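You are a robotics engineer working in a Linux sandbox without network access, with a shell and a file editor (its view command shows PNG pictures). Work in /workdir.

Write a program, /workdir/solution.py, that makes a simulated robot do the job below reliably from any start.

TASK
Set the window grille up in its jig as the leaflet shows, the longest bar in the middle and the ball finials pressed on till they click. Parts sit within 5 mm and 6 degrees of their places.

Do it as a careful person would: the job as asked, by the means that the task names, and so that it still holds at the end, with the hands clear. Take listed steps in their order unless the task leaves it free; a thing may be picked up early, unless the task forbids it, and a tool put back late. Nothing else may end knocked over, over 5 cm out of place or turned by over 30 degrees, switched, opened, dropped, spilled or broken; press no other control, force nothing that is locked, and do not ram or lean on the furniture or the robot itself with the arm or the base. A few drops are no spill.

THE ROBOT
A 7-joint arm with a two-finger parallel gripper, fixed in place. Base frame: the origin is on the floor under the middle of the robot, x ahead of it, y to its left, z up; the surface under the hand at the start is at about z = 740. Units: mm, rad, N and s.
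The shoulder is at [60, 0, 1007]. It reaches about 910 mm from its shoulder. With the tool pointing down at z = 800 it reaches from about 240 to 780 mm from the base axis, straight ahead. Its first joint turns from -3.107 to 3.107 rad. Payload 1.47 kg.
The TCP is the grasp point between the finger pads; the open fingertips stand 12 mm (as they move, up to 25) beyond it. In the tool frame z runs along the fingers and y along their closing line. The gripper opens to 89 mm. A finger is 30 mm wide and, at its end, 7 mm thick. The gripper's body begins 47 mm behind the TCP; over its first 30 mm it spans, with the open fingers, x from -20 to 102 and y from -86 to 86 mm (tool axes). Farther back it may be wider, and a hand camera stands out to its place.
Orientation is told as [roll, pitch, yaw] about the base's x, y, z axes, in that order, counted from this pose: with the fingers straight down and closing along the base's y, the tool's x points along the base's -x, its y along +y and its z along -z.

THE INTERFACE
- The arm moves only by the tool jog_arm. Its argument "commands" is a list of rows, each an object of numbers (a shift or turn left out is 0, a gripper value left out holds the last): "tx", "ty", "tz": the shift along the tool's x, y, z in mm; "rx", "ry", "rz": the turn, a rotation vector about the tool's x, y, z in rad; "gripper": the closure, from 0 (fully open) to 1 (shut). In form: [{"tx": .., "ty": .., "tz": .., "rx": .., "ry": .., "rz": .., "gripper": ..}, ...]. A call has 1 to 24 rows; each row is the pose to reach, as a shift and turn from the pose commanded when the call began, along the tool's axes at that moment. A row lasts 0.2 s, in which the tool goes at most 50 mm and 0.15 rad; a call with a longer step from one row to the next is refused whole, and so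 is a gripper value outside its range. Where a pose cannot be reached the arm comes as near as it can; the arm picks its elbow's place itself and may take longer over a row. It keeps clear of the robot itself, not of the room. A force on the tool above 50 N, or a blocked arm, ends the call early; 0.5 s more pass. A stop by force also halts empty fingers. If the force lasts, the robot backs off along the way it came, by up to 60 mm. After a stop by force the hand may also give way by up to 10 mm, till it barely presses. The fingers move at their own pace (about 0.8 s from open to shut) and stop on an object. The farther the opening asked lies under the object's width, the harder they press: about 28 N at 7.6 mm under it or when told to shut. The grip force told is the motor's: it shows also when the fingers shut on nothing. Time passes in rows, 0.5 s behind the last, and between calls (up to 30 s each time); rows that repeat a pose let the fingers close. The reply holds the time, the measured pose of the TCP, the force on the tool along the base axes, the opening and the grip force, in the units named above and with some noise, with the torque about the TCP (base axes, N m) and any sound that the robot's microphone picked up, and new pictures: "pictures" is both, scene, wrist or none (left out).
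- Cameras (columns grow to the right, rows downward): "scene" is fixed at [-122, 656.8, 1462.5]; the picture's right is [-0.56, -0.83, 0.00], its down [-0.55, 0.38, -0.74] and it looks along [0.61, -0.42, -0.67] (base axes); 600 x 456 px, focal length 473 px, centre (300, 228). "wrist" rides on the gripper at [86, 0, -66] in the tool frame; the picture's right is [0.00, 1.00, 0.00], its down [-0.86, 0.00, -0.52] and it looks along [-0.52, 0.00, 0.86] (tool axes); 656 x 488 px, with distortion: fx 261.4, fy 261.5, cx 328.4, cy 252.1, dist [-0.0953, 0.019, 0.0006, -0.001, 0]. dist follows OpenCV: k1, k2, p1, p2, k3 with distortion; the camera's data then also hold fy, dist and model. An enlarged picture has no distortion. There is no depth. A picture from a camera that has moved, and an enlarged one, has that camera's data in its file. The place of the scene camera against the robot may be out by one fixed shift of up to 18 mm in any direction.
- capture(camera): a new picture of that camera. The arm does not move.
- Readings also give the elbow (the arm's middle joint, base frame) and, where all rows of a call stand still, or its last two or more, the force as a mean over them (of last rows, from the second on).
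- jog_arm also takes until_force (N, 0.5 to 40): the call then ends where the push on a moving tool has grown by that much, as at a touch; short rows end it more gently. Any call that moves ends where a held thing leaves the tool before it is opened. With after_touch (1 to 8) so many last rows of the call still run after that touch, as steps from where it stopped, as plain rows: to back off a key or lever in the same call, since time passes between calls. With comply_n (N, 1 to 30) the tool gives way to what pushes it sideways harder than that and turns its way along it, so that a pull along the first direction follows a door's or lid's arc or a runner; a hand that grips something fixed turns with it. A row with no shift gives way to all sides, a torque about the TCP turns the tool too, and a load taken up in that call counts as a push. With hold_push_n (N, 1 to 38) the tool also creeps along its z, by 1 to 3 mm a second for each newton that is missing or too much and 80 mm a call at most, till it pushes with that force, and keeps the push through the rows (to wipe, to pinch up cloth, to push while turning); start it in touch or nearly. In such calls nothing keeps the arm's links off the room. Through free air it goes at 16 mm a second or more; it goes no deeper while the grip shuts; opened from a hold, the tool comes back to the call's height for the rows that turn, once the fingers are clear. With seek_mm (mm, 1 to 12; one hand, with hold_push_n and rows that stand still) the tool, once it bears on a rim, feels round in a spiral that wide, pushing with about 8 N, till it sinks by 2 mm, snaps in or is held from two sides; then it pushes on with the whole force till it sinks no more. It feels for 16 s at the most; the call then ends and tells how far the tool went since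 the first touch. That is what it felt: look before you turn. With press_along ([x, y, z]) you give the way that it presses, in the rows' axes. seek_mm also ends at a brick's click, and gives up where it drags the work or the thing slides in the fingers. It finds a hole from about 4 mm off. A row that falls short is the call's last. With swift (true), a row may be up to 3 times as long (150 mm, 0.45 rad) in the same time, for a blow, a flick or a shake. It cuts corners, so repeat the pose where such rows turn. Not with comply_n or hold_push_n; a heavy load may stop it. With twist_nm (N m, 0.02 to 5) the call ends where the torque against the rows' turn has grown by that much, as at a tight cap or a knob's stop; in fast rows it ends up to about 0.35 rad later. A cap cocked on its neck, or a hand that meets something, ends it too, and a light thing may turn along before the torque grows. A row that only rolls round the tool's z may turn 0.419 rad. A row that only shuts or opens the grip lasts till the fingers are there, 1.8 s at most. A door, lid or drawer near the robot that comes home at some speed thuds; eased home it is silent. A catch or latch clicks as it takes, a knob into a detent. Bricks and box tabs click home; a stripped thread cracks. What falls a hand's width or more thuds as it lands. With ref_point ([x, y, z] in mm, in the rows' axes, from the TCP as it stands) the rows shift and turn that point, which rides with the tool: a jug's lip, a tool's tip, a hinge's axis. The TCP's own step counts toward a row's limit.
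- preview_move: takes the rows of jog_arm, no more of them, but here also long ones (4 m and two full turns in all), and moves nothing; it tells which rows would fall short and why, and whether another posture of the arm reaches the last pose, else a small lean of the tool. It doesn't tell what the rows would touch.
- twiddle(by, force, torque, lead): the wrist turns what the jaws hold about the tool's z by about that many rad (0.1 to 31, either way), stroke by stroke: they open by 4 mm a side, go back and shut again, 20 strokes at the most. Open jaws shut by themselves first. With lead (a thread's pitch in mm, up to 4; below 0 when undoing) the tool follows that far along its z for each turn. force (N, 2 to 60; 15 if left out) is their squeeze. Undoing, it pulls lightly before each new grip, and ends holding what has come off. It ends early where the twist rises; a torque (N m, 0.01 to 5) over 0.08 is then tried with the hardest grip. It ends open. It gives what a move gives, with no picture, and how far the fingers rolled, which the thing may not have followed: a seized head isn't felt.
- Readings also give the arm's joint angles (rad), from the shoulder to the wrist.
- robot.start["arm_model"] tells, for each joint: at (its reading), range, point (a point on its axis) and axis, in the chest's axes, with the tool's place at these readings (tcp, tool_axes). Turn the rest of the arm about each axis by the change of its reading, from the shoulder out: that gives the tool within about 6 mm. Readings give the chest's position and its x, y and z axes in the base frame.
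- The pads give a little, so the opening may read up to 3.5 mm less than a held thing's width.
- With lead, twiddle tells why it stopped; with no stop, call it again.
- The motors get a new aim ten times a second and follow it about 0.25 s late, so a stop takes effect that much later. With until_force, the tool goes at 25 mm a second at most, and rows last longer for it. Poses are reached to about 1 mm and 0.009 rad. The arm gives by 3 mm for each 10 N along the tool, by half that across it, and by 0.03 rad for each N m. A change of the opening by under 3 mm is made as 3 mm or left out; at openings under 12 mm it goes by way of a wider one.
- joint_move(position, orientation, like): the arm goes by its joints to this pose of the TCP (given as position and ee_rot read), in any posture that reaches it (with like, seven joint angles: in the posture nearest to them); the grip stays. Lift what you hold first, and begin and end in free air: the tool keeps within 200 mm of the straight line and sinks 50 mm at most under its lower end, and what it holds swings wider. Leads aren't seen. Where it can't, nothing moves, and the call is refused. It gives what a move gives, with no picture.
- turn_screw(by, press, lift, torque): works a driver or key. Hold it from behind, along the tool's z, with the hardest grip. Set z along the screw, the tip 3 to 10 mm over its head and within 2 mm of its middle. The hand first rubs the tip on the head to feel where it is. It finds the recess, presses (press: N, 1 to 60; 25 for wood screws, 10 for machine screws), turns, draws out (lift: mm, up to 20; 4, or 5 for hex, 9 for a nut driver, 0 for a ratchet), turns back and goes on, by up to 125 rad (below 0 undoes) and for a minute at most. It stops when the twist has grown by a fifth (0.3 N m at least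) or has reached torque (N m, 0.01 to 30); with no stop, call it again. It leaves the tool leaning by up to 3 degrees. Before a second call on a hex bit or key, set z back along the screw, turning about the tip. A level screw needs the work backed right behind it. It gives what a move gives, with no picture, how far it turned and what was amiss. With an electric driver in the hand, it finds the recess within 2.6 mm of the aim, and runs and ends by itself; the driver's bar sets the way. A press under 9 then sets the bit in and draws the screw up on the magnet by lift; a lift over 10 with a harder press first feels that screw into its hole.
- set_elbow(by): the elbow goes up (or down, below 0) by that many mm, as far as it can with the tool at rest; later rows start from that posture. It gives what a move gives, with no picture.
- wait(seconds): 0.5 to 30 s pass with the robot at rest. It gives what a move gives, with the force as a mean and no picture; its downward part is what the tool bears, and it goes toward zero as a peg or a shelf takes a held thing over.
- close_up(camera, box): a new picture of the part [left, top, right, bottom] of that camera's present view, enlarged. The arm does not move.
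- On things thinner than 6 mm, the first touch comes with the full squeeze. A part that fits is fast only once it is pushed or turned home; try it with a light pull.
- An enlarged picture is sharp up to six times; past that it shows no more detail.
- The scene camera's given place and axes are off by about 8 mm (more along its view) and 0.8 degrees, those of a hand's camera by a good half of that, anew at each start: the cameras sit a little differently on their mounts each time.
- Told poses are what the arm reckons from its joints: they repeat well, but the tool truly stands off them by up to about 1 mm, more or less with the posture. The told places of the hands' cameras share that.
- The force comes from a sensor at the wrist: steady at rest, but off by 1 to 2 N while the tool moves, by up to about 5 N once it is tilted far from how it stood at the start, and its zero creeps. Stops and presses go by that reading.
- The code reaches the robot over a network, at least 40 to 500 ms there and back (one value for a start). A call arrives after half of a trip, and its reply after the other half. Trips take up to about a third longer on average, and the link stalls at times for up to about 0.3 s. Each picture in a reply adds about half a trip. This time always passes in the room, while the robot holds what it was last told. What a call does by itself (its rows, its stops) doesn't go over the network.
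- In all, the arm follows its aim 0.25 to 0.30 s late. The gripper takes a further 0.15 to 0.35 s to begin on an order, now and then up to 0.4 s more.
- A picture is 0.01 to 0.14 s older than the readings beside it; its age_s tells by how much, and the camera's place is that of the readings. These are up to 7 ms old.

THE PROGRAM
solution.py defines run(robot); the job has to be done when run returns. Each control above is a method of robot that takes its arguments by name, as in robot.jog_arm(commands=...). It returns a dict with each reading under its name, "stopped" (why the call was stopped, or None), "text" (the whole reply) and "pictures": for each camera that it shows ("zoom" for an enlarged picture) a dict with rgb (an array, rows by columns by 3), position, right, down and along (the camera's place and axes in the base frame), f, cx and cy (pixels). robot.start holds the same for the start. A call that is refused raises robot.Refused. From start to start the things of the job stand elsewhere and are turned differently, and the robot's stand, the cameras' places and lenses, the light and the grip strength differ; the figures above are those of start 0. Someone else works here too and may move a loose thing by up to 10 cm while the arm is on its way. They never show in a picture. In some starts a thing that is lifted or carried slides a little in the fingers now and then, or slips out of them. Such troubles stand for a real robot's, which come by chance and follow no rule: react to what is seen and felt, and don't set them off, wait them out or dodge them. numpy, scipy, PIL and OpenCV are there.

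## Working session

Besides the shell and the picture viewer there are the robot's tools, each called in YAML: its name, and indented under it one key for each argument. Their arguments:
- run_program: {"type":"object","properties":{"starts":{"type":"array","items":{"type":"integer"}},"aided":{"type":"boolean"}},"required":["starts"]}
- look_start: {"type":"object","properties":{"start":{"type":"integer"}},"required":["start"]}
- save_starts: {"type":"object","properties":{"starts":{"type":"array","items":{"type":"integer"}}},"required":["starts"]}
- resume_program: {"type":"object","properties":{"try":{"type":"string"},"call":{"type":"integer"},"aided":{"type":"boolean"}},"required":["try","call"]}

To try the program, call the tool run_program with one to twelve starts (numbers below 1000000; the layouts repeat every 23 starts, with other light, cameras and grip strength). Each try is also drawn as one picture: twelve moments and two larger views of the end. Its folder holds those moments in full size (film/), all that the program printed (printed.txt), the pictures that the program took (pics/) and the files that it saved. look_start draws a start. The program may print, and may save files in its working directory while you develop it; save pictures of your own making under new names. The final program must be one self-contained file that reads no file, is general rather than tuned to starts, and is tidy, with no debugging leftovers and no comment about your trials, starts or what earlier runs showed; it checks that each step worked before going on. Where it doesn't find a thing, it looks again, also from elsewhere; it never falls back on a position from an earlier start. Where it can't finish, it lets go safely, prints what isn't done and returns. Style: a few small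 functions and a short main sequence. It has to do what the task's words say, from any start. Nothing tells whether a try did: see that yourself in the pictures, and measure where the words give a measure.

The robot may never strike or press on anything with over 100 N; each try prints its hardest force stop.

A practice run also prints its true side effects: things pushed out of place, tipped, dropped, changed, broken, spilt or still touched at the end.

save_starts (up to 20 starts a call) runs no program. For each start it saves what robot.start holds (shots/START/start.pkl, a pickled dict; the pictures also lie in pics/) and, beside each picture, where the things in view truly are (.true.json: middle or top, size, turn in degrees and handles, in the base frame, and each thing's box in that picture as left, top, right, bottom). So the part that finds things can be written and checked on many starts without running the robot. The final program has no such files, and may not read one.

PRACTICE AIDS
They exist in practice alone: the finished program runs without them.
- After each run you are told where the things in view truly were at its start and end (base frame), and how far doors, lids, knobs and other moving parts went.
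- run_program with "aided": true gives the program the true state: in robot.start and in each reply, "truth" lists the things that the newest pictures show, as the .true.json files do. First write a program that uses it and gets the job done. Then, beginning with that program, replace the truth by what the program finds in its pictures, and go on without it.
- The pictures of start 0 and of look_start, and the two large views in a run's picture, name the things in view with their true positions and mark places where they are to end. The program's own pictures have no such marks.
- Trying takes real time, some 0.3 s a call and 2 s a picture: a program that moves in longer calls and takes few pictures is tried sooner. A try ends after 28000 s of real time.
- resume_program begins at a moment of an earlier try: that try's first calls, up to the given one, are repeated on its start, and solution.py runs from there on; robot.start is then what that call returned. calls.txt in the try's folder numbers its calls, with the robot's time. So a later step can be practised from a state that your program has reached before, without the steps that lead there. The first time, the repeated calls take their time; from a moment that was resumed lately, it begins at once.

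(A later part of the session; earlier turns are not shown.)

View /workdir/v/a.png

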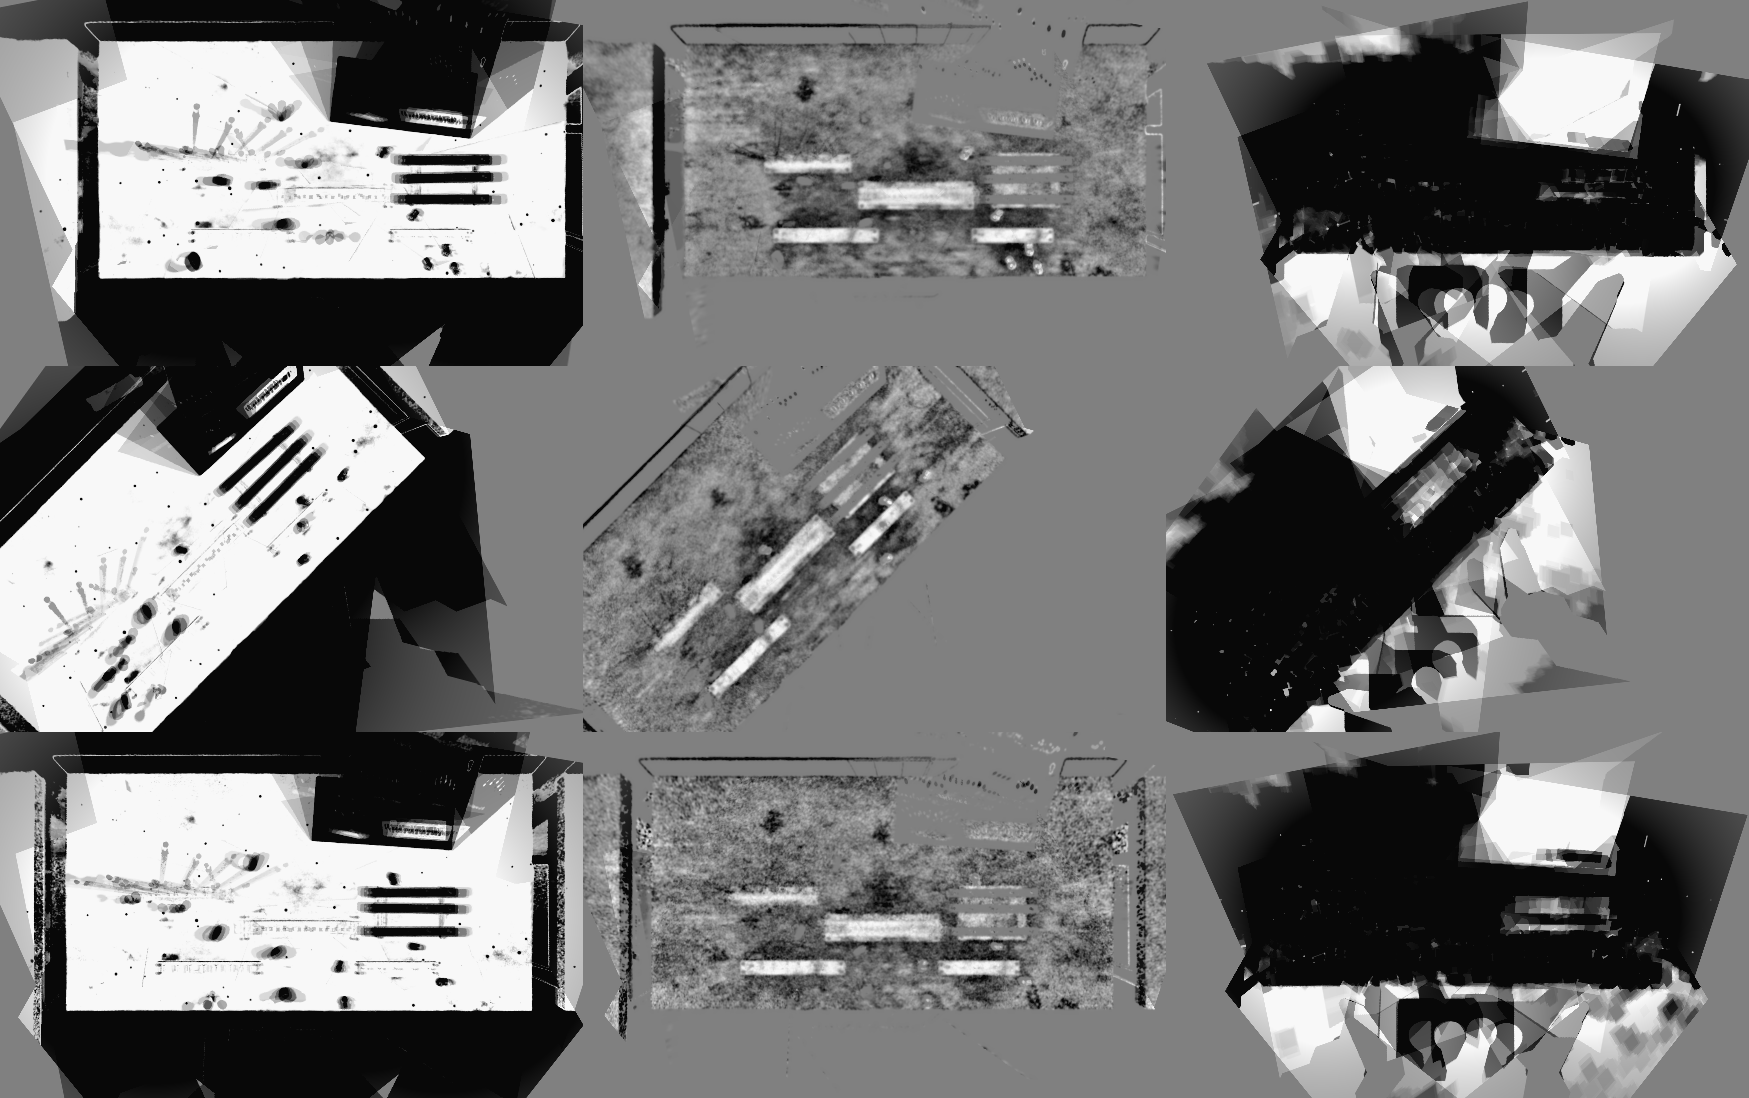

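```bash
cd /workdir && ls && wc -l src/*.py && cat src/a_geom.py src/b_shapes.py src/b_parts.py
```

```text
ba.py
cal.pkl
dev_survey.py
e1.py
e2.py
e3.py
e4.py
e5.py
grid.py
kin.py
lib.py
m2.py
meas.py
mont.py
mounts.pkl
pics
runs
shots
showtruth.py
solution.py
src
start0
t1.py
t10.py
t11.py
t12.py
t2.py
t3.py
t4.py
t5.py
t6.py
t7.py
t8.py
t9.py
v
x2.npy
xlib.py
   81 src/a_geom.py
   72 src/b_parts.py
  113 src/b_shapes.py
  124 src/c_arm.py
  203 src/d_vision.py
  129 src/e_spot.py
  722 total
"""Builds the window grille in its jig: rail, bars, sleeves, rail, rings, rail, finials.

Everything is found with the wrist camera. Units are mm, rad and N; poses are 4 x 4 matrices.
"""
import functools
import itertools

import cv2
import numpy as np
from scipy.optimize import least_squares
from scipy.spatial import cKDTree
from scipy.spatial.distance import cdist
from scipy.spatial.transform import Rotation

UP = np.array([0.0, 0.0, 1.0])


class Trouble(Exception):
    """A step did not go as planned."""


# ---------------------------------------------------------------- geometry

def pose(R=np.eye(3), p=(0, 0, 0)):
    T = np.eye(4)
    T[:3, :3], T[:3, 3] = R, p
    return T


def shift(x=0.0, y=0.0, z=0.0):
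    return pose(p=(x, y, z))


def turn(axis, degrees):
    k = 'xyz'.index(axis)
    i, j = (k + 1) % 3, (k + 2) % 3
    T = np.eye(4)
    T[i, i] = T[j, j] = np.cos(np.radians(degrees))
    T[j, i] = np.sin(np.radians(degrees))
    T[i, j] = -T[j, i]
    return T


def inverse(T):
    return pose(T[:3, :3].T, -T[:3, :3].T @ T[:3, 3])


def apply(T, points):
    """Carries points along by a pose, or by each of a stack of poses."""
    points = np.asarray(points, float)
    moved = points @ np.swapaxes(T[..., :3, :3], -1, -2)
    return moved + (T[..., None, :3, 3] if T.ndim > 2 else T[:3, 3])


def unit(v):
    return v / np.maximum(np.linalg.norm(v, axis=-1, keepdims=True), 1e-9)


def rotvec(R):
    return Rotation.from_matrix(R).as_rotvec()


def matrix(vector):
    return Rotation.from_rotvec(vector).as_matrix()


def heading(v):
    return np.degrees(np.arctan2(v[1], v[0]))


def grid(*axes):
    return np.stack(np.meshgrid(*axes, indexing='ij'), -1).reshape(-1, len(axes))


DOWNWARD = turn('x', 180)


def hand(yaw, tilt):
    """Fingers down with the camera toward the heading yaw, then swung by tilt so that the camera rises."""
    return turn('z', yaw) @ DOWNWARD @ turn('y', tilt)



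# ---------------------------------------------------------------- shapes

class Piece:
    """A solid along z with this outline of (radius, z): round, or square and lengthened by stretch along x and y."""

    def __init__(self, outline, stretch=None, at=(0, 0), hollow=False):
        self.outline, self.stretch = np.array(outline, float), stretch
        self.at, self.hollow = np.array([*at, 0.0]), hollow

    def holds(self, points):
        across = np.abs(points - self.at)[..., :2]
        radius = np.linalg.norm(across, axis=-1) if self.stretch is None else (across - self.stretch).max(-1)
        return radius < np.interp(points[..., 2], *self.outline.T[::-1], left=-1e3, right=-1e3)

    def corners(self, r, z):
        return np.array([[1, 1, 1], [-1, 1, 1], [-1, -1, 1], [1, -1, 1]]) * [*(r + np.array(self.stretch)), z] + self.at

    def loop(self, r, z, step):
        """Points and directions all round the piece at this radius and height."""
        if self.stretch is not None:
            corners = self.corners(r, z)
            return np.vstack([stroke(a, b, step) for a, b in zip(corners, np.roll(corners, 1, 0))])
        angle = np.linspace(0, 2 * np.pi, int(2 * np.pi * r / step) + 6, endpoint=False)
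        c, s = np.cos(angle), np.sin(angle)
        return np.c_[self.at + np.c_[r * c, r * s, z + 0 * c], -s, c, 0 * c]

    def skin(self, step):
        closed = np.r_[[[0, self.outline[0, 1]]], self.outline, [[0, self.outline[-1, 1]]]]
        rows = np.vstack([closed] + [stroke(a, b, step)[:, :2] for a, b in zip(closed, closed[1:])])
        return np.vstack([self.loop(r, z, step)[:, :3] for r, z in rows])

    def rims(self):
        """Points and directions along the sharp edges."""
        slopes = unit(np.diff(self.outline, axis=0))
        sharp = np.r_[True, (slopes[1:] * slopes[:-1]).sum(1) < 0.9, True]
        rims = [self.loop(r, z, 1.5) for r, z in self.outline[sharp]]
        if self.stretch is not None:
            rims += [stroke(a, b, 1.5) for low, high in zip(self.outline, self.outline[1:])
                     for a, b in zip(self.corners(*low), self.corners(*high))]
        return np.vstack(rims)

    def curves(self):
        """Points and normals all over the round faces."""
        if self.stretch is not None or self.hollow:
            return np.zeros((0, 6))
        r, z, dr, dz = np.vstack([stroke(a, b, 1.5) for a, b in zip(self.outline, self.outline[1:])]).T
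        return np.vstack([np.c_[self.at + np.c_[r * c, r * s, z], dz * c, dz * s, -dr]
                          for c, s in ((np.cos(a), np.sin(a)) for a in np.radians(np.arange(0, 360, 5)))])


def stroke(a, b, step):
    """Evenly spaced points between a and b, each followed by the direction."""
    count = int(np.linalg.norm(b - a) / step) + 1
    return np.c_[a + np.outer((np.arange(count) + 0.5) / count, b - a), np.tile(unit(b - a), (count, 1))]


def block(x, y, z):
    half = np.abs([x[1] - x[0], y[1] - y[0]]) / 2
    return Piece([(half.min(), z[0]), (half.min(), z[1])], half - half.min(), (np.mean(x), np.mean(y)))


def slab(length, width, z, x=0, y=0):
    return block((x - length / 2, x + length / 2), (y - width / 2, y + width / 2), z)


class Shape:
    """Solid pieces less hollow ones."""

    def __init__(self, *pieces, step=1.5):
        self.pieces = pieces
        self.skins = [piece.skin(step) for piece in pieces if not piece.hollow]
        self.skin = np.vstack(self.skins)
        self.low, self.high = self.skin.min(0), self.skin.max(0)
        self.size = np.linalg.norm(self.high - self.low)

    def edges(self):
        return np.vstack([piece.rims() for piece in self.pieces]), np.vstack([piece.curves() for piece in self.pieces])

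    def tree(self):
        return cKDTree(self.skin)

    def holds(self, points):
        near = ((points >= self.low) & (points <= self.high)).all(-1)
        solid, hollow = (np.any([p.holds(points[near]) for p in self.pieces if p.hollow == h], 0) for h in (0, 1))
        near[near] = solid & ~hollow
        return near


def fingertip(width):
    """How far the fingertips stand beyond the TCP at this opening."""
    return np.sqrt(56 ** 2 - (width / 2 - 9) ** 2) - 31.5


@functools.cache
def gripper(width, whole=True):
    """The hand at this opening; if not whole, only what its own camera can see of it."""
    gap, tip = width / 2, fingertip(width)
    pieces = [block((-20, 28), (-50, 50), (-77, -47))]
    for side in (np.array([1, 1]), np.array([-1, -1])):
        pieces += [block((-15, 15), side * (gap, gap + 7.5), (tip - 41, tip)),
                   block((-8.5, 8.5), side * (gap + 7.5, gap + 14), (tip - 41, tip - 9)),
                   block((-14, 14), side * (min(gap + 1, 15 + gap / 2), gap + 24), (-47, tip - 41)),
                   block((-9, 9), side * (gap + 14, 51 + 0.42 * width), (-75, -33))]
    if whole:
        pieces += [block((-28, 34), (-50, 50), (-110, -77)), block((-38, 38), (-50, 50), (-160, -110)),
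                   block((-56, -28), (-18, 18), (-122, -82)), block((68, 110), (-16, 16), (-100, -56)),
                   block((34, 90), (-12, 12), (-135, -88)), Piece([(58, -190), (58, -150)]),
                   Piece([(48, -300), (48, -190)])]
    return Shape(*pieces, step=5.0)


# ---------------------------------------------------------------- the parts and the workplace

PITCH = 58
STATIONS = PITCH * np.arange(-2, 3)
JIG_TOP, SOCKET_FLOOR = 44, 14
UPRIGHT, ON_SIDE = np.eye(4), turn('y', 90)


class Kind:
    """A sort of thing: its shape, the colour it is told by, and its rests as (attitude, heights of the support)."""

    def __init__(self, name, shape, colour, rests, spins=(), grips=(), cell=3.0):
        self.name, self.shape, self.colour, self.cell = name, shape, colour, cell
        self.spins, self.grips = np.array(spins), grips
        self.rests = [shift(z=height - apply(attitude, shape.skin)[:, 2].min()) @ attitude
                      for attitude, heights in rests for height in heights]


class Thing:
    def __init__(self, kind, T):
        self.kind, self.shape, self.T = kind, kind.shape, T

    @property
    def place(self):
        return self.T[:3, 3]


def spins(count, reversible=False):
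    """The turns that leave a part looking the same."""
    return [turn('z', 360 * k / count) @ turn('y', end) for k in range(count) for end in (0, 180)[:1 + reversible]]


def bar_kind(name, length):
    shape = Shape(Piece([(4, -length), (5, 1 - length), (5, -12), (3.5, -10)], (0, 0)),
                  Piece([(3, -10), (3, -1.5), (1.7, 0)]))
    return Kind(name, shape, 'black', [(UPRIGHT, [SOCKET_FLOOR]), (ON_SIDE, [0, 10])], spins(4))


def fixture_kind(name, length, width, *pieces):
    return Kind(name, Shape(slab(length, width, (0, 10)), *pieces), 'pale', [(UPRIGHT, [0])], cell=6.0)


SHORT_BAR, MEDIUM_BAR, LONG_BAR = bar_kind('short bar', 181), bar_kind('medium bar', 206), bar_kind('long bar', 231)
RAIL = Kind('rail', Shape(slab(270, 22, (-4, 4)), *[
    Piece([(7, -4.01), (5.6, -2.6), (5.6, 2.6), (7, 4.01)], (0, 0), (x, 0), True) for x in STATIONS]),
    'steel', [(UPRIGHT, [22, 0, 10])], spins(2, True), cell=4.0)
SLEEVE = Kind('sleeve', Shape(
    Piece([(10.5, -30), (10.5, -10), (12.5, -8), (12.5, -5), (11.5, -4), (11.5, 4), (12.5, 5), (12.5, 8), (10.5, 10),
           (10.5, 30)]), Piece([(8.7, -30.01), (7.7, -29), (7.7, 29), (8.7, 30.01)], hollow=True)),
    'iron', [(UPRIGHT, [0, 10]), (ON_SIDE, [0, 10])], spins(24, True))
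RING = Kind('ring', Shape(Piece([(23, -8), (23, 8)]), Piece([(19.5, -8.01), (19.5, 8.01)], hollow=True)),
            'steel', [(ON_SIDE, [0, 10]), (UPRIGHT, [0, 10])], spins(24, True))
FINIAL = Kind('finial', Shape(
    Piece([(11.5 * np.cos(a), 11.5 * np.sin(a)) for a in np.radians(np.arange(-60, 91, 5))]),
    Piece([(8.3, -22.5), (9.25, -21.5), (9.25, -11), (8.3, -10)])), 'brass', [(turn('y', 84), [0, 10])], spins(24))

JIG = fixture_kind('jig', 340, 79, slab(300, 43, (10, JIG_TOP)), *[
    Piece([(5.2, SOCKET_FLOOR), (5.2, JIG_TOP - 0.9), (6.1, JIG_TOP + 0.01)], (0, 0), (x, 0), True) for x in STATIONS],
    *[slab(14, 43, (JIG_TOP, 50), x) for x in (-143, 143)],
    *[slab(35, 10, (JIG_TOP, 50), x, y) for x in (-118.5, 118.5) for y in (-16.5, 16.5)])
BAR_RACK = fixture_kind('bar rack', 256, 52, slab(232, 30, (10, 44)))
RAIL_RACK = fixture_kind('rail rack', 200, 160, *[slab(11, 140, (10, 22), x) for x in (-81, 81)])
CRADLE = fixture_kind('ring cradle', 310, 40, *[slab(6, 24, (10, 15), 76.7 * k + x) for k in np.arange(-1.5, 2)
                                                for x in (-20, 20)])
PEG_BOARD = fixture_kind('peg board', 240, 40, *[Piece([(2.5, 10), (2.5, 17)], at=(48 * k, 0)) for k in range(-2, 3)])
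LEAFLET = Kind('leaflet', Shape(slab(4, 420, (0, 297)), step=2.0), 'paper', [(turn('y', 33), [2])], cell=12.0)

STOCK = {RAIL: 3, LONG_BAR: 1, MEDIUM_BAR: 2, SHORT_BAR: 2, FINIAL: 5, SLEEVE: 3, RING: 4}
FIXTURES = {LEAFLET: 1, JIG: 1, RAIL_RACK: 1, CRADLE: 1, PEG_BOARD: 1, BAR_RACK: 1}
MAP_LOW, MAP_HIGH = np.array([-400.0, -1100.0]), np.array([1300.0, 1300.0])
```

```bash
cd /workdir && cat src/c_arm.py src/d_vision.py
```

```text
# ---------------------------------------------------------------- the arm

class Kinematics:
    """Forward and inverse kinematics for whole stacks of postures."""

    def __init__(self, start):
        model, chest = start['arm_model'], np.array(start['chest position'])
        self.at = np.array(model['at'])
        self.points, self.axes = np.array(model['point']) + chest, unit(np.array(model['axis']))
        self.tool = pose(matrix(rotvec(np.array(model['tool_axes']).T)), model['tcp'] + chest)
        self.cross = np.array([np.cross(np.eye(3), axis) for axis in self.axes])
        self.shoulder = self.points[0]
        ranges = np.array(model['range'])
        self.low = np.maximum(ranges[:, 0] + 0.15, [-9, -1.3, -1.2, 0.75, -2.4, -1.2, -9])
        self.high = np.minimum(ranges[:, 1] - 0.15, [9, 1.6, 1.2, 2.93, 2.4, 2.3, 9])

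    def forward(self, q):
        """The tool's poses, and the points and axes of the joints."""
        R, t = np.tile(np.eye(3), (len(q), 1, 1)), np.zeros((len(q), 3))
        points, axes = [], []
        for point, axis, K, angle in zip(self.points, self.axes, self.cross, (q - self.at).T[..., None, None]):
            points.append(R @ point + t)
            axes.append(R @ axis)
            R = R @ (np.eye(3) + np.sin(angle) * K + (1 - np.cos(angle)) * (K @ K))
            t = points[-1] - R @ point
        T = np.tile(np.eye(4), (len(q), 1, 1))
        T[:, :3, :3], T[:, :3, 3] = R, t
        return T @ self.tool, np.stack(points, 1), np.stack(axes, 1)

    def follow(self, goals, q, steps=14, relax=0):
        """Postures near q for the goals, and which of them get there; relax steps also ease the posture."""
        for step in range(steps + relax):
            T, points, axes = self.forward(q)
            error = np.c_[(goals - T)[:, :3, 3] / 300, rotvec(goals[:, :3, :3] @ T[:, :3, :3].swapaxes(1, 2))]
            Jt = np.concatenate([np.cross(axes, T[:, None, :3, 3] - points) / 300, axes], 2)
            J = Jt.swapaxes(1, 2)
            ease = (step < relax) * (0.6 * (np.clip(q, self.low + 0.25, self.high - 0.25) - q)
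                                     - q * [0, 0, 0.15, 0, 0.02, 0, 0])
            rest = error[..., None] - J @ ease[..., None]
            change = ease + (Jt @ np.linalg.solve(J @ Jt + 5e-4 * np.eye(6), rest))[..., 0]
            change *= np.minimum(1, 0.4 / (np.abs(change).max(1, keepdims=True) + 1e-9))
            q = np.clip(q + change, self.low, self.high)
        return q, np.linalg.norm(error, axis=1) < 0.003

    def strain(self, q):
        """How awkward the postures are."""
        near_limit = q - np.clip(q, self.low + 0.3, self.high - 0.3)
        return 8 * (near_limit ** 2).sum(-1) + q ** 2 @ [0, 0, 0.6, 0, 0.1, 0, 0.03]

    def solve(self, goals):
        """The easiest elbow-up posture for each goal, and its strain (infinite out of reach)."""
        seeds = np.array([[0, 0, 0, 2, a, 1, b] for a, b in ((0, 0), (0.5, 2), (-0.5, -2))], float)
        wrist = apply(goals, [[0, 0, -250]])[:, 0] - self.shoulder
        q = np.tile(seeds, (len(goals), 1))
        q[:, 0] = np.repeat(np.arctan2(wrist[:, 1], wrist[:, 0]), len(seeds))
        q, reached = self.follow(np.repeat(goals, len(seeds), 0), q, 8, 24)
        strain = np.where(reached, self.strain(q), np.inf).reshape(len(goals), -1)
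        return q[np.arange(len(goals)) * len(seeds) + strain.argmin(1)], strain.min(1)

    def links(self, q):
        """Points along the middle of the upper arm and the forearm."""
        _, points, axes = self.forward(q)
        elbow, wrist = points[:, 3], points[:, 5]
        ends = ((points[:, 0], elbow), (elbow, wrist), (wrist - 340 * axes[:, 4], wrist))
        return np.concatenate([np.linspace(a, b, 9, axis=1)[:, 2:] for a, b in ends], 1)


class Arm:
    """The robot's calls in terms of poses; aim is the pose last commanded, at the pose last measured."""

    def __init__(self, robot):
        self.robot, self.kin = robot, Kinematics(robot.start)
        self.read(robot.start)
        self.aim, self.width = self.at, self.opening

    def read(self, reply):
        R = Rotation.from_euler('xyz', reply['ee_rot']).as_matrix() @ np.diag([-1.0, 1.0, -1.0])
        self.at, self.q = pose(R, reply['position']), np.array(reply['joint angles'])
        self.opening, self.force = reply['opening'], np.array(reply['force'])
        self.text = reply['text']
        self.stopped = bool(reply['stopped']) or 'out of reach' in self.text

    def jog(self, goal, speed=150.0, rest=0, **guards):
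        """Moves the tool along a straight line at that speed (mm/s); False if it is stopped on the way."""
        while True:
            start, way = self.aim, inverse(self.aim) @ goal
            twist = np.r_[way[:3, 3], rotvec(way[:3, :3])]
            total = int(max(np.linalg.norm(twist[:3]) / (0.2 * speed), np.linalg.norm(twist[3:]) / 0.1)) + 1
            shares = np.arange(1, min(total, 24 - rest) + 1) / total
            rows = [dict(zip(('tx', 'ty', 'tz', 'rx', 'ry', 'rz'), (twist * share).tolist()))
                    for share in np.r_[shares, [shares[-1]] * rest]]
            self.read(self.robot.jog_arm(commands=rows, **guards))
            share = shares[-1]
            if self.stopped:
                share = (inverse(start) @ self.at)[:3, 3] @ twist[:3] / max(twist[:3] @ twist[:3], 1e-9)
            self.aim = start @ pose(matrix(twist[3:] * share), twist[:3] * share)
            if self.stopped and "row's line" not in self.text:
                self.aim = self.at
            if self.stopped or share == 1:
                return not self.stopped

    def swing(self, q):
        """Goes to a posture by the joints, in stretches short enough to keep to the planned way."""
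        for posture in np.linspace(self.q, q, int(np.abs(q - self.q).max() / 1.1) + 2)[1:]:
            T = self.kin.forward(posture[None])[0][0]
            angles = Rotation.from_matrix(T[:3, :3] @ np.diag([-1.0, 1.0, -1.0])).as_euler('xyz')
            try:
                self.read(self.robot.joint_move(position=T[:3, 3].tolist(), orientation=angles.tolist(),
                                                like=posture.tolist()))
            except self.robot.Refused as why:
                raise Trouble(f'a move was refused: {why}')
            self.aim = self.at if self.stopped else T
            if self.stopped:
                raise Trouble('a move was cut short')

    def set_fingers(self, width):
        closure = float(np.clip(1 - width / 89, 0, 1))
        self.read(self.robot.jog_arm(commands=[{'gripper': closure}]))
        self.width = width

    def pause(self, seconds=0.5):
        self.read(self.robot.wait(seconds=seconds))



# ---------------------------------------------------------------- pictures

CONTRAST = np.array([[0.4, 0.4, 0.2], [1.2, 0.0, -1.2]], 'f4').T


def lens(picture):
    return np.array([[picture['f'], 0, picture['cx'] - 0.5], [0, picture.get('fy', picture['f']), picture['cy'] - 0.5],
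                     [0, 0, 1]])


def camera_pose(picture):
    return pose(matrix(rotvec(np.array([picture[axis] for axis in ('right', 'down', 'along')]).T)), picture['position'])


class View:
    """A picture of the wrist camera, rid of its distortion; mount is the camera's true pose against the told one."""

    def __init__(self, picture, tool, opening, mount=np.eye(4)):
        self.f, rgb = picture['f'], picture['rgb']
        self.K = lens(picture)
        if 'dist' in picture:
            self.K[:2, 2] *= 1.08
            maps = cv2.initUndistortRectifyMap(lens(picture), np.array(picture['dist']), None, self.K,
                                               (int(1.08 * rgb.shape[1]), int(1.08 * rgb.shape[0])), cv2.CV_32FC1)
            rgb = cv2.remap(rgb, *maps, cv2.INTER_CUBIC, borderMode=cv2.BORDER_REPLICATE)
        self.rgb = cv2.GaussianBlur(rgb.astype('f4'), (0, 0), 0.7)
        self.told = camera_pose(picture)
        self.hand, self.T = (gripper(round(opening), False), tool), self.told @ mount

    @property
    def eye(self):
        return self.T[:3, 3]

    @property
    def tint(self):
        """Each pixel's warmth and yellowness."""
        return np.log(self.rgb + 4) @ np.array([[1, 0, -1], [-0.6, 1, -0.4]], 'f4').T

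    def project(self, points):
        seen = apply(inverse(self.T), points) @ self.K.T
        return np.clip(seen[..., :2] / np.maximum(seen[..., 2:], 1e-3), -2e4, 2e4).astype('f4')

    def shows(self, points, border=4):
        pixels = self.project(points)
        return ((pixels > border) & (pixels < np.array(self.rgb.shape[1::-1]) - border)).all(-1)

    def onto(self, image, low, high, cell, z):
        """The image as it falls on a rectangle at the level z; rows run along x and columns along y."""
        plane = np.array([[0, cell, low[0]], [cell, 0, low[1]], [0, 0, z], [0, 0, 1]])
        size = [int((b - a) / cell) for a, b in zip(low, high)][::-1]
        return cv2.warpPerspective(image, self.K @ inverse(self.T)[:3] @ plane, size,
                                   flags=cv2.INTER_LINEAR | cv2.WARP_INVERSE_MAP)

    def floor_points(self, z):
        """Where each pixel's line of sight meets the level z."""
        way = grid(*map(np.arange, self.rgb.shape[:2]), [1])[:, [1, 0, 2]] @ (self.T[:3, :3] @ np.linalg.inv(self.K)).T
        return (self.eye + way * (self.eye[2] - z) / np.maximum(-way[:, 2:], 1e-3)).reshape(self.rgb.shape)

    def uncovered(self, things=()):
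        """1 where the picture shows neither the hand nor one of these things."""
        mask = np.ones(self.rgb.shape[:2], 'f4')
        for shape, T in [self.hand] + [(thing.shape, thing.T) for thing in things]:
            for skin in shape.skins:
                points = apply(T, skin[::1 + len(skin) // 2000])
                pixels = self.project(points[(points - self.eye) @ self.T[:3, 2] > 15])
                if len(pixels):
                    cv2.fillConvexPoly(mask, cv2.convexHull(pixels.round().astype('i4')), 0)
        return cv2.erode(mask, np.ones((3, 3)))

    def likeness(self, colour, wood):
        """From -1 to 1, how much each pixel has that colour; wood is the tint of the bench."""
        warm, yellow = (self.tint - wood).astype('f4').transpose(2, 0, 1)
        grey = self.rgb.mean(2) + 4
        woody = np.minimum(0.14 - np.abs(warm - 0.02), 0.002 * (grey - 30)) / 0.04
        steel = (-warm - 0.15) / 0.08
        if colour in ('black', 'iron'):
            dark = (np.log(cv2.medianBlur(grey.clip(0, 255).astype('u1'), 91) / grey) - 0.33) / 0.15
            value = dark - 0.8 if colour == 'black' else np.maximum(dark, np.minimum(steel, dark + 2.5))
        elif colour == 'paper':
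            white = np.minimum((-warm - 0.1) / 0.05, (grey / np.median(np.r_[grey[woody > 0], 99]) - 1.15) / 0.1)
            value = cv2.morphologyEx(white, cv2.MORPH_CLOSE, np.ones((25, 25)))
        elif colour == 'pale':
            pale, bare = yellow + 0.01 * np.log(grey), (woody > 0) * self.uncovered()
            around = cv2.blur(pale * bare, (121, 121)) / (cv2.blur(bare, (121, 121)) + 1e-6)
            value = cv2.GaussianBlur((pale - around) * bare, (0, 0), 1.2) / 0.025
        else:
            value = {'wood': woody, 'steel': steel, 'brass': (warm + 8 * yellow - 0.52) / 0.2}[colour]
        return np.clip(value, -1, 1).astype('f4')


def calibrate(views, wood, height):
    """The camera's mount and the bench's height that make the marks on the bench coincide in all views."""
    marks, pairs = [], []
    for view in views:
        sheet = (view.eye[:2] - 550, view.eye[:2] + 550, 1.25, height)
        bare = cv2.blur(view.likeness('wood', wood), (15, 15)) * cv2.erode(view.uncovered(), np.ones((41, 41))) > 0.7
        found, looks = cv2.SIFT_create(2000, contrastThreshold=0.008).detectAndCompute(
            view.onto(view.rgb.mean(2), *sheet).astype('u1'), view.onto(bare.astype('u1'), *sheet))
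        if len(found) > 10:
            marks.append((view, np.array([[*sheet[0] + 1.25 * np.flip(f.pt), height] for f in found]), looks))
    for (a, at_a, looks_a), (b, at_b, looks_b) in itertools.combinations(marks, 2):
        best = cv2.BFMatcher().knnMatch(looks_a, looks_b, 2, mask=(cdist(at_a, at_b) < 40).astype('u1'))
        pairs += [[(v.told, apply(inverse(v.T), p)) for v, p in ((a, at_a[m[0].queryIdx]), (b, at_b[m[0].trainIdx]))]
                  for m in best if len(m) == 2 and m[0].distance < min(0.7 * m[1].distance, 260)]
    if len(pairs) < 200:
        raise Trouble('too few marks on the bench to gauge the camera by')
    told, rays = (np.array([[end[k] for end in pair] for pair in pairs]) for k in (0, 1))

    def mismatch(x):
        T = told @ pose(matrix(x[3:6] / 200), x[:3])
        way = (T[..., :3, :3] @ rays[..., None])[..., 0]
        hit = T[..., :2, 3] + way[..., :2] * (height + x[6] - T[..., 2, 3:]) / way[..., 2:]
        return (hit[:, 0] - hit[:, 1]).ravel()

    x = np.zeros(7)
    for scale in (3, 0.6):
        x = least_squares(mismatch, x, loss='cauchy', f_scale=scale).x
    return pose(matrix(x[3:6] / 200), x[:3]), height + x[6]


# ---------------------------------------------------------------- fitting a thing's edges to pictures

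def hidden(points, eye, solids):
    """Which of the points cannot be seen from the eye for one of the solids, given as (shape, pose)."""
    steps = np.r_[1.2, 2.2, np.arange(3.5, np.linalg.norm(points - eye, axis=1).max(initial=0), 3)]
    rays = points[:, None] + unit(eye - points)[:, None] * steps[:, None]
    covered = np.zeros(len(points), bool)
    for shape, T in solids:
        middle = apply(T, (shape.low + shape.high) / 2)
        close = np.linalg.norm(np.cross(unit(points - eye), middle - eye), axis=1) < shape.size / 2
        covered[close] |= shape.holds(apply(inverse(T), rays[close])).any(1)
    return covered


def outline(thing, view, others):
    """Points on the edges of the thing that the view shows, and the directions across these edges."""
    rims, curves = (np.c_[apply(thing.T, e[:, :3]), e[:, 3:] @ thing.T[:3, :3].T] for e in thing.shape.edges)
    rims[:, 3:] = np.cross(rims[:, 3:], unit(rims[:, :3] - view.eye))
    grazed = np.abs((unit(curves[:, :3] - view.eye) * curves[:, 3:]).sum(1)) < 0.044
    edges = np.r_[rims[np.linalg.norm(rims[:, 3:], axis=1) > 0.15], curves[grazed]]
    edges = edges[view.shows(edges[:, :3])]
    points, across = np.hsplit(edges[::1 + len(edges) // 900], 2)
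    solids = [view.hand] + [(other.shape, other.T) for other in [thing, *others]]
    seen = ~hidden(points + 0.08 * across, view.eye, solids)
    return points[seen], unit(across[seen])


def edge_profiles(view, points, across, reach):
    """The edges in the picture up to reach mm to either side of each point: their offsets and their clearness."""
    pixel = np.linalg.norm(points - view.eye, axis=1, keepdims=True) / view.f
    step = np.maximum(0.6 * pixel, reach / 24)
    along = np.cross(across, unit(points - view.eye)) * np.maximum(1.2 * pixel, 0.35)
    line = points[:, None] + (step * np.arange(-26, 27))[..., None] * across[:, None]
    colours = sum(cv2.remap(view.rgb, view.project(line + k * along[:, None]), None, cv2.INTER_LINEAR,
                            borderMode=cv2.BORDER_REPLICATE) for k in (-1, 0, 1)) / 3
    slope = np.linalg.norm((colours[:, 2:] - colours[:, :-2]) @ CONTRAST, axis=2)
    left, mid, right = slope[:, :-2], slope[:, 1:-1], slope[:, 2:]
    peak = (mid > left) & (mid >= right)
    offsets = np.arange(-24, 25) + peak * 0.5 * (right - left) / np.maximum(2 * mid - left - right, 1e-6)
    return offsets * step, peak * mid ** 2 / (mid ** 2 + (2 + 3 * np.median(slope)) ** 2), pixel


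def align(thing, views, others, spread, axes, moved, reach, search):
    """One linear step of a fit: the shift and turn (along axes) that lay the edges on the pictures', and the match."""
    rows = []
    for view in views:
        points, across = outline(thing, view, others)
        if len(points) > 15:
            levers = np.c_[across @ axes, np.cross(points - thing.place, across) @ axes]
            rows.append((levers, *edge_profiles(view, points, across, reach)))
    if not rows:
        return np.zeros(6), 0.0
    J, offsets, clear, pixel = (np.concatenate(column) for column in zip(*rows))
    x, blur = np.zeros(6), np.hypot(reach / 7, pixel)
    if search:
        tries = np.random.default_rng(0).normal(size=(3000, 6)) * spread * np.linspace(0, 1.3, 3000)[:, None]
        bins = np.linspace(-reach, reach, 33)
        votes = np.array([(clear * np.exp(-0.5 * ((offsets - b) / blur) ** 2)).max(1) for b in bins])
        votes[[0, -1]] = votes.mean()
        cells = np.clip(tries @ J.T / reach * 16 + 16.5, 0, 32).astype(int)
        x = tries[np.argmax(votes[cells, np.arange(len(J))].mean(1) - 0.004 * ((tries / spread) ** 2).sum(1))]
    for width in np.geomspace(reach / 5, 0.2, 10):
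        weights = clear * np.exp(-0.5 * ((offsets - (J @ x)[:, None]) / np.hypot(width, 0.7 * pixel)) ** 2)
        total = weights.sum(1) + 1e-9
        trust = total / (total + 0.25) * 40 / len(J) / (0.15 + 0.3 * pixel[:, 0]) ** 2
        x = np.linalg.solve(J.T * trust @ J + np.diag(spread ** -2),
                            J.T * trust @ ((weights * offsets).sum(1) / total) - moved / spread ** 2)
    return x, weights.max(1).mean()


def fit(thing, views, others, shifts, turns, axes=np.eye(3)):
    """Moves the thing to where the views show it, by about these shifts (mm) and turns (degrees) along the axes.

    Returns how well its edges then match, from 0 to 1.
    """
    spread, moved = np.r_[shifts, np.radians(turns)] + 1e-6, np.zeros(6)
    wide = np.clip(2.2 * max(max(shifts), spread[3:].max() * thing.shape.size / 2), 2.5, 30)
    for reach, search in ((wide, True), (max(wide / 3, 2), wide > 9), (1.5, False)):
        x, match = align(thing, views, others, spread, axes, moved, reach, search)
        thing.T, moved = pose(matrix(axes @ x[3:]) @ thing.T[:3, :3], thing.place + axes @ x[:3]), moved + x
    return match
```

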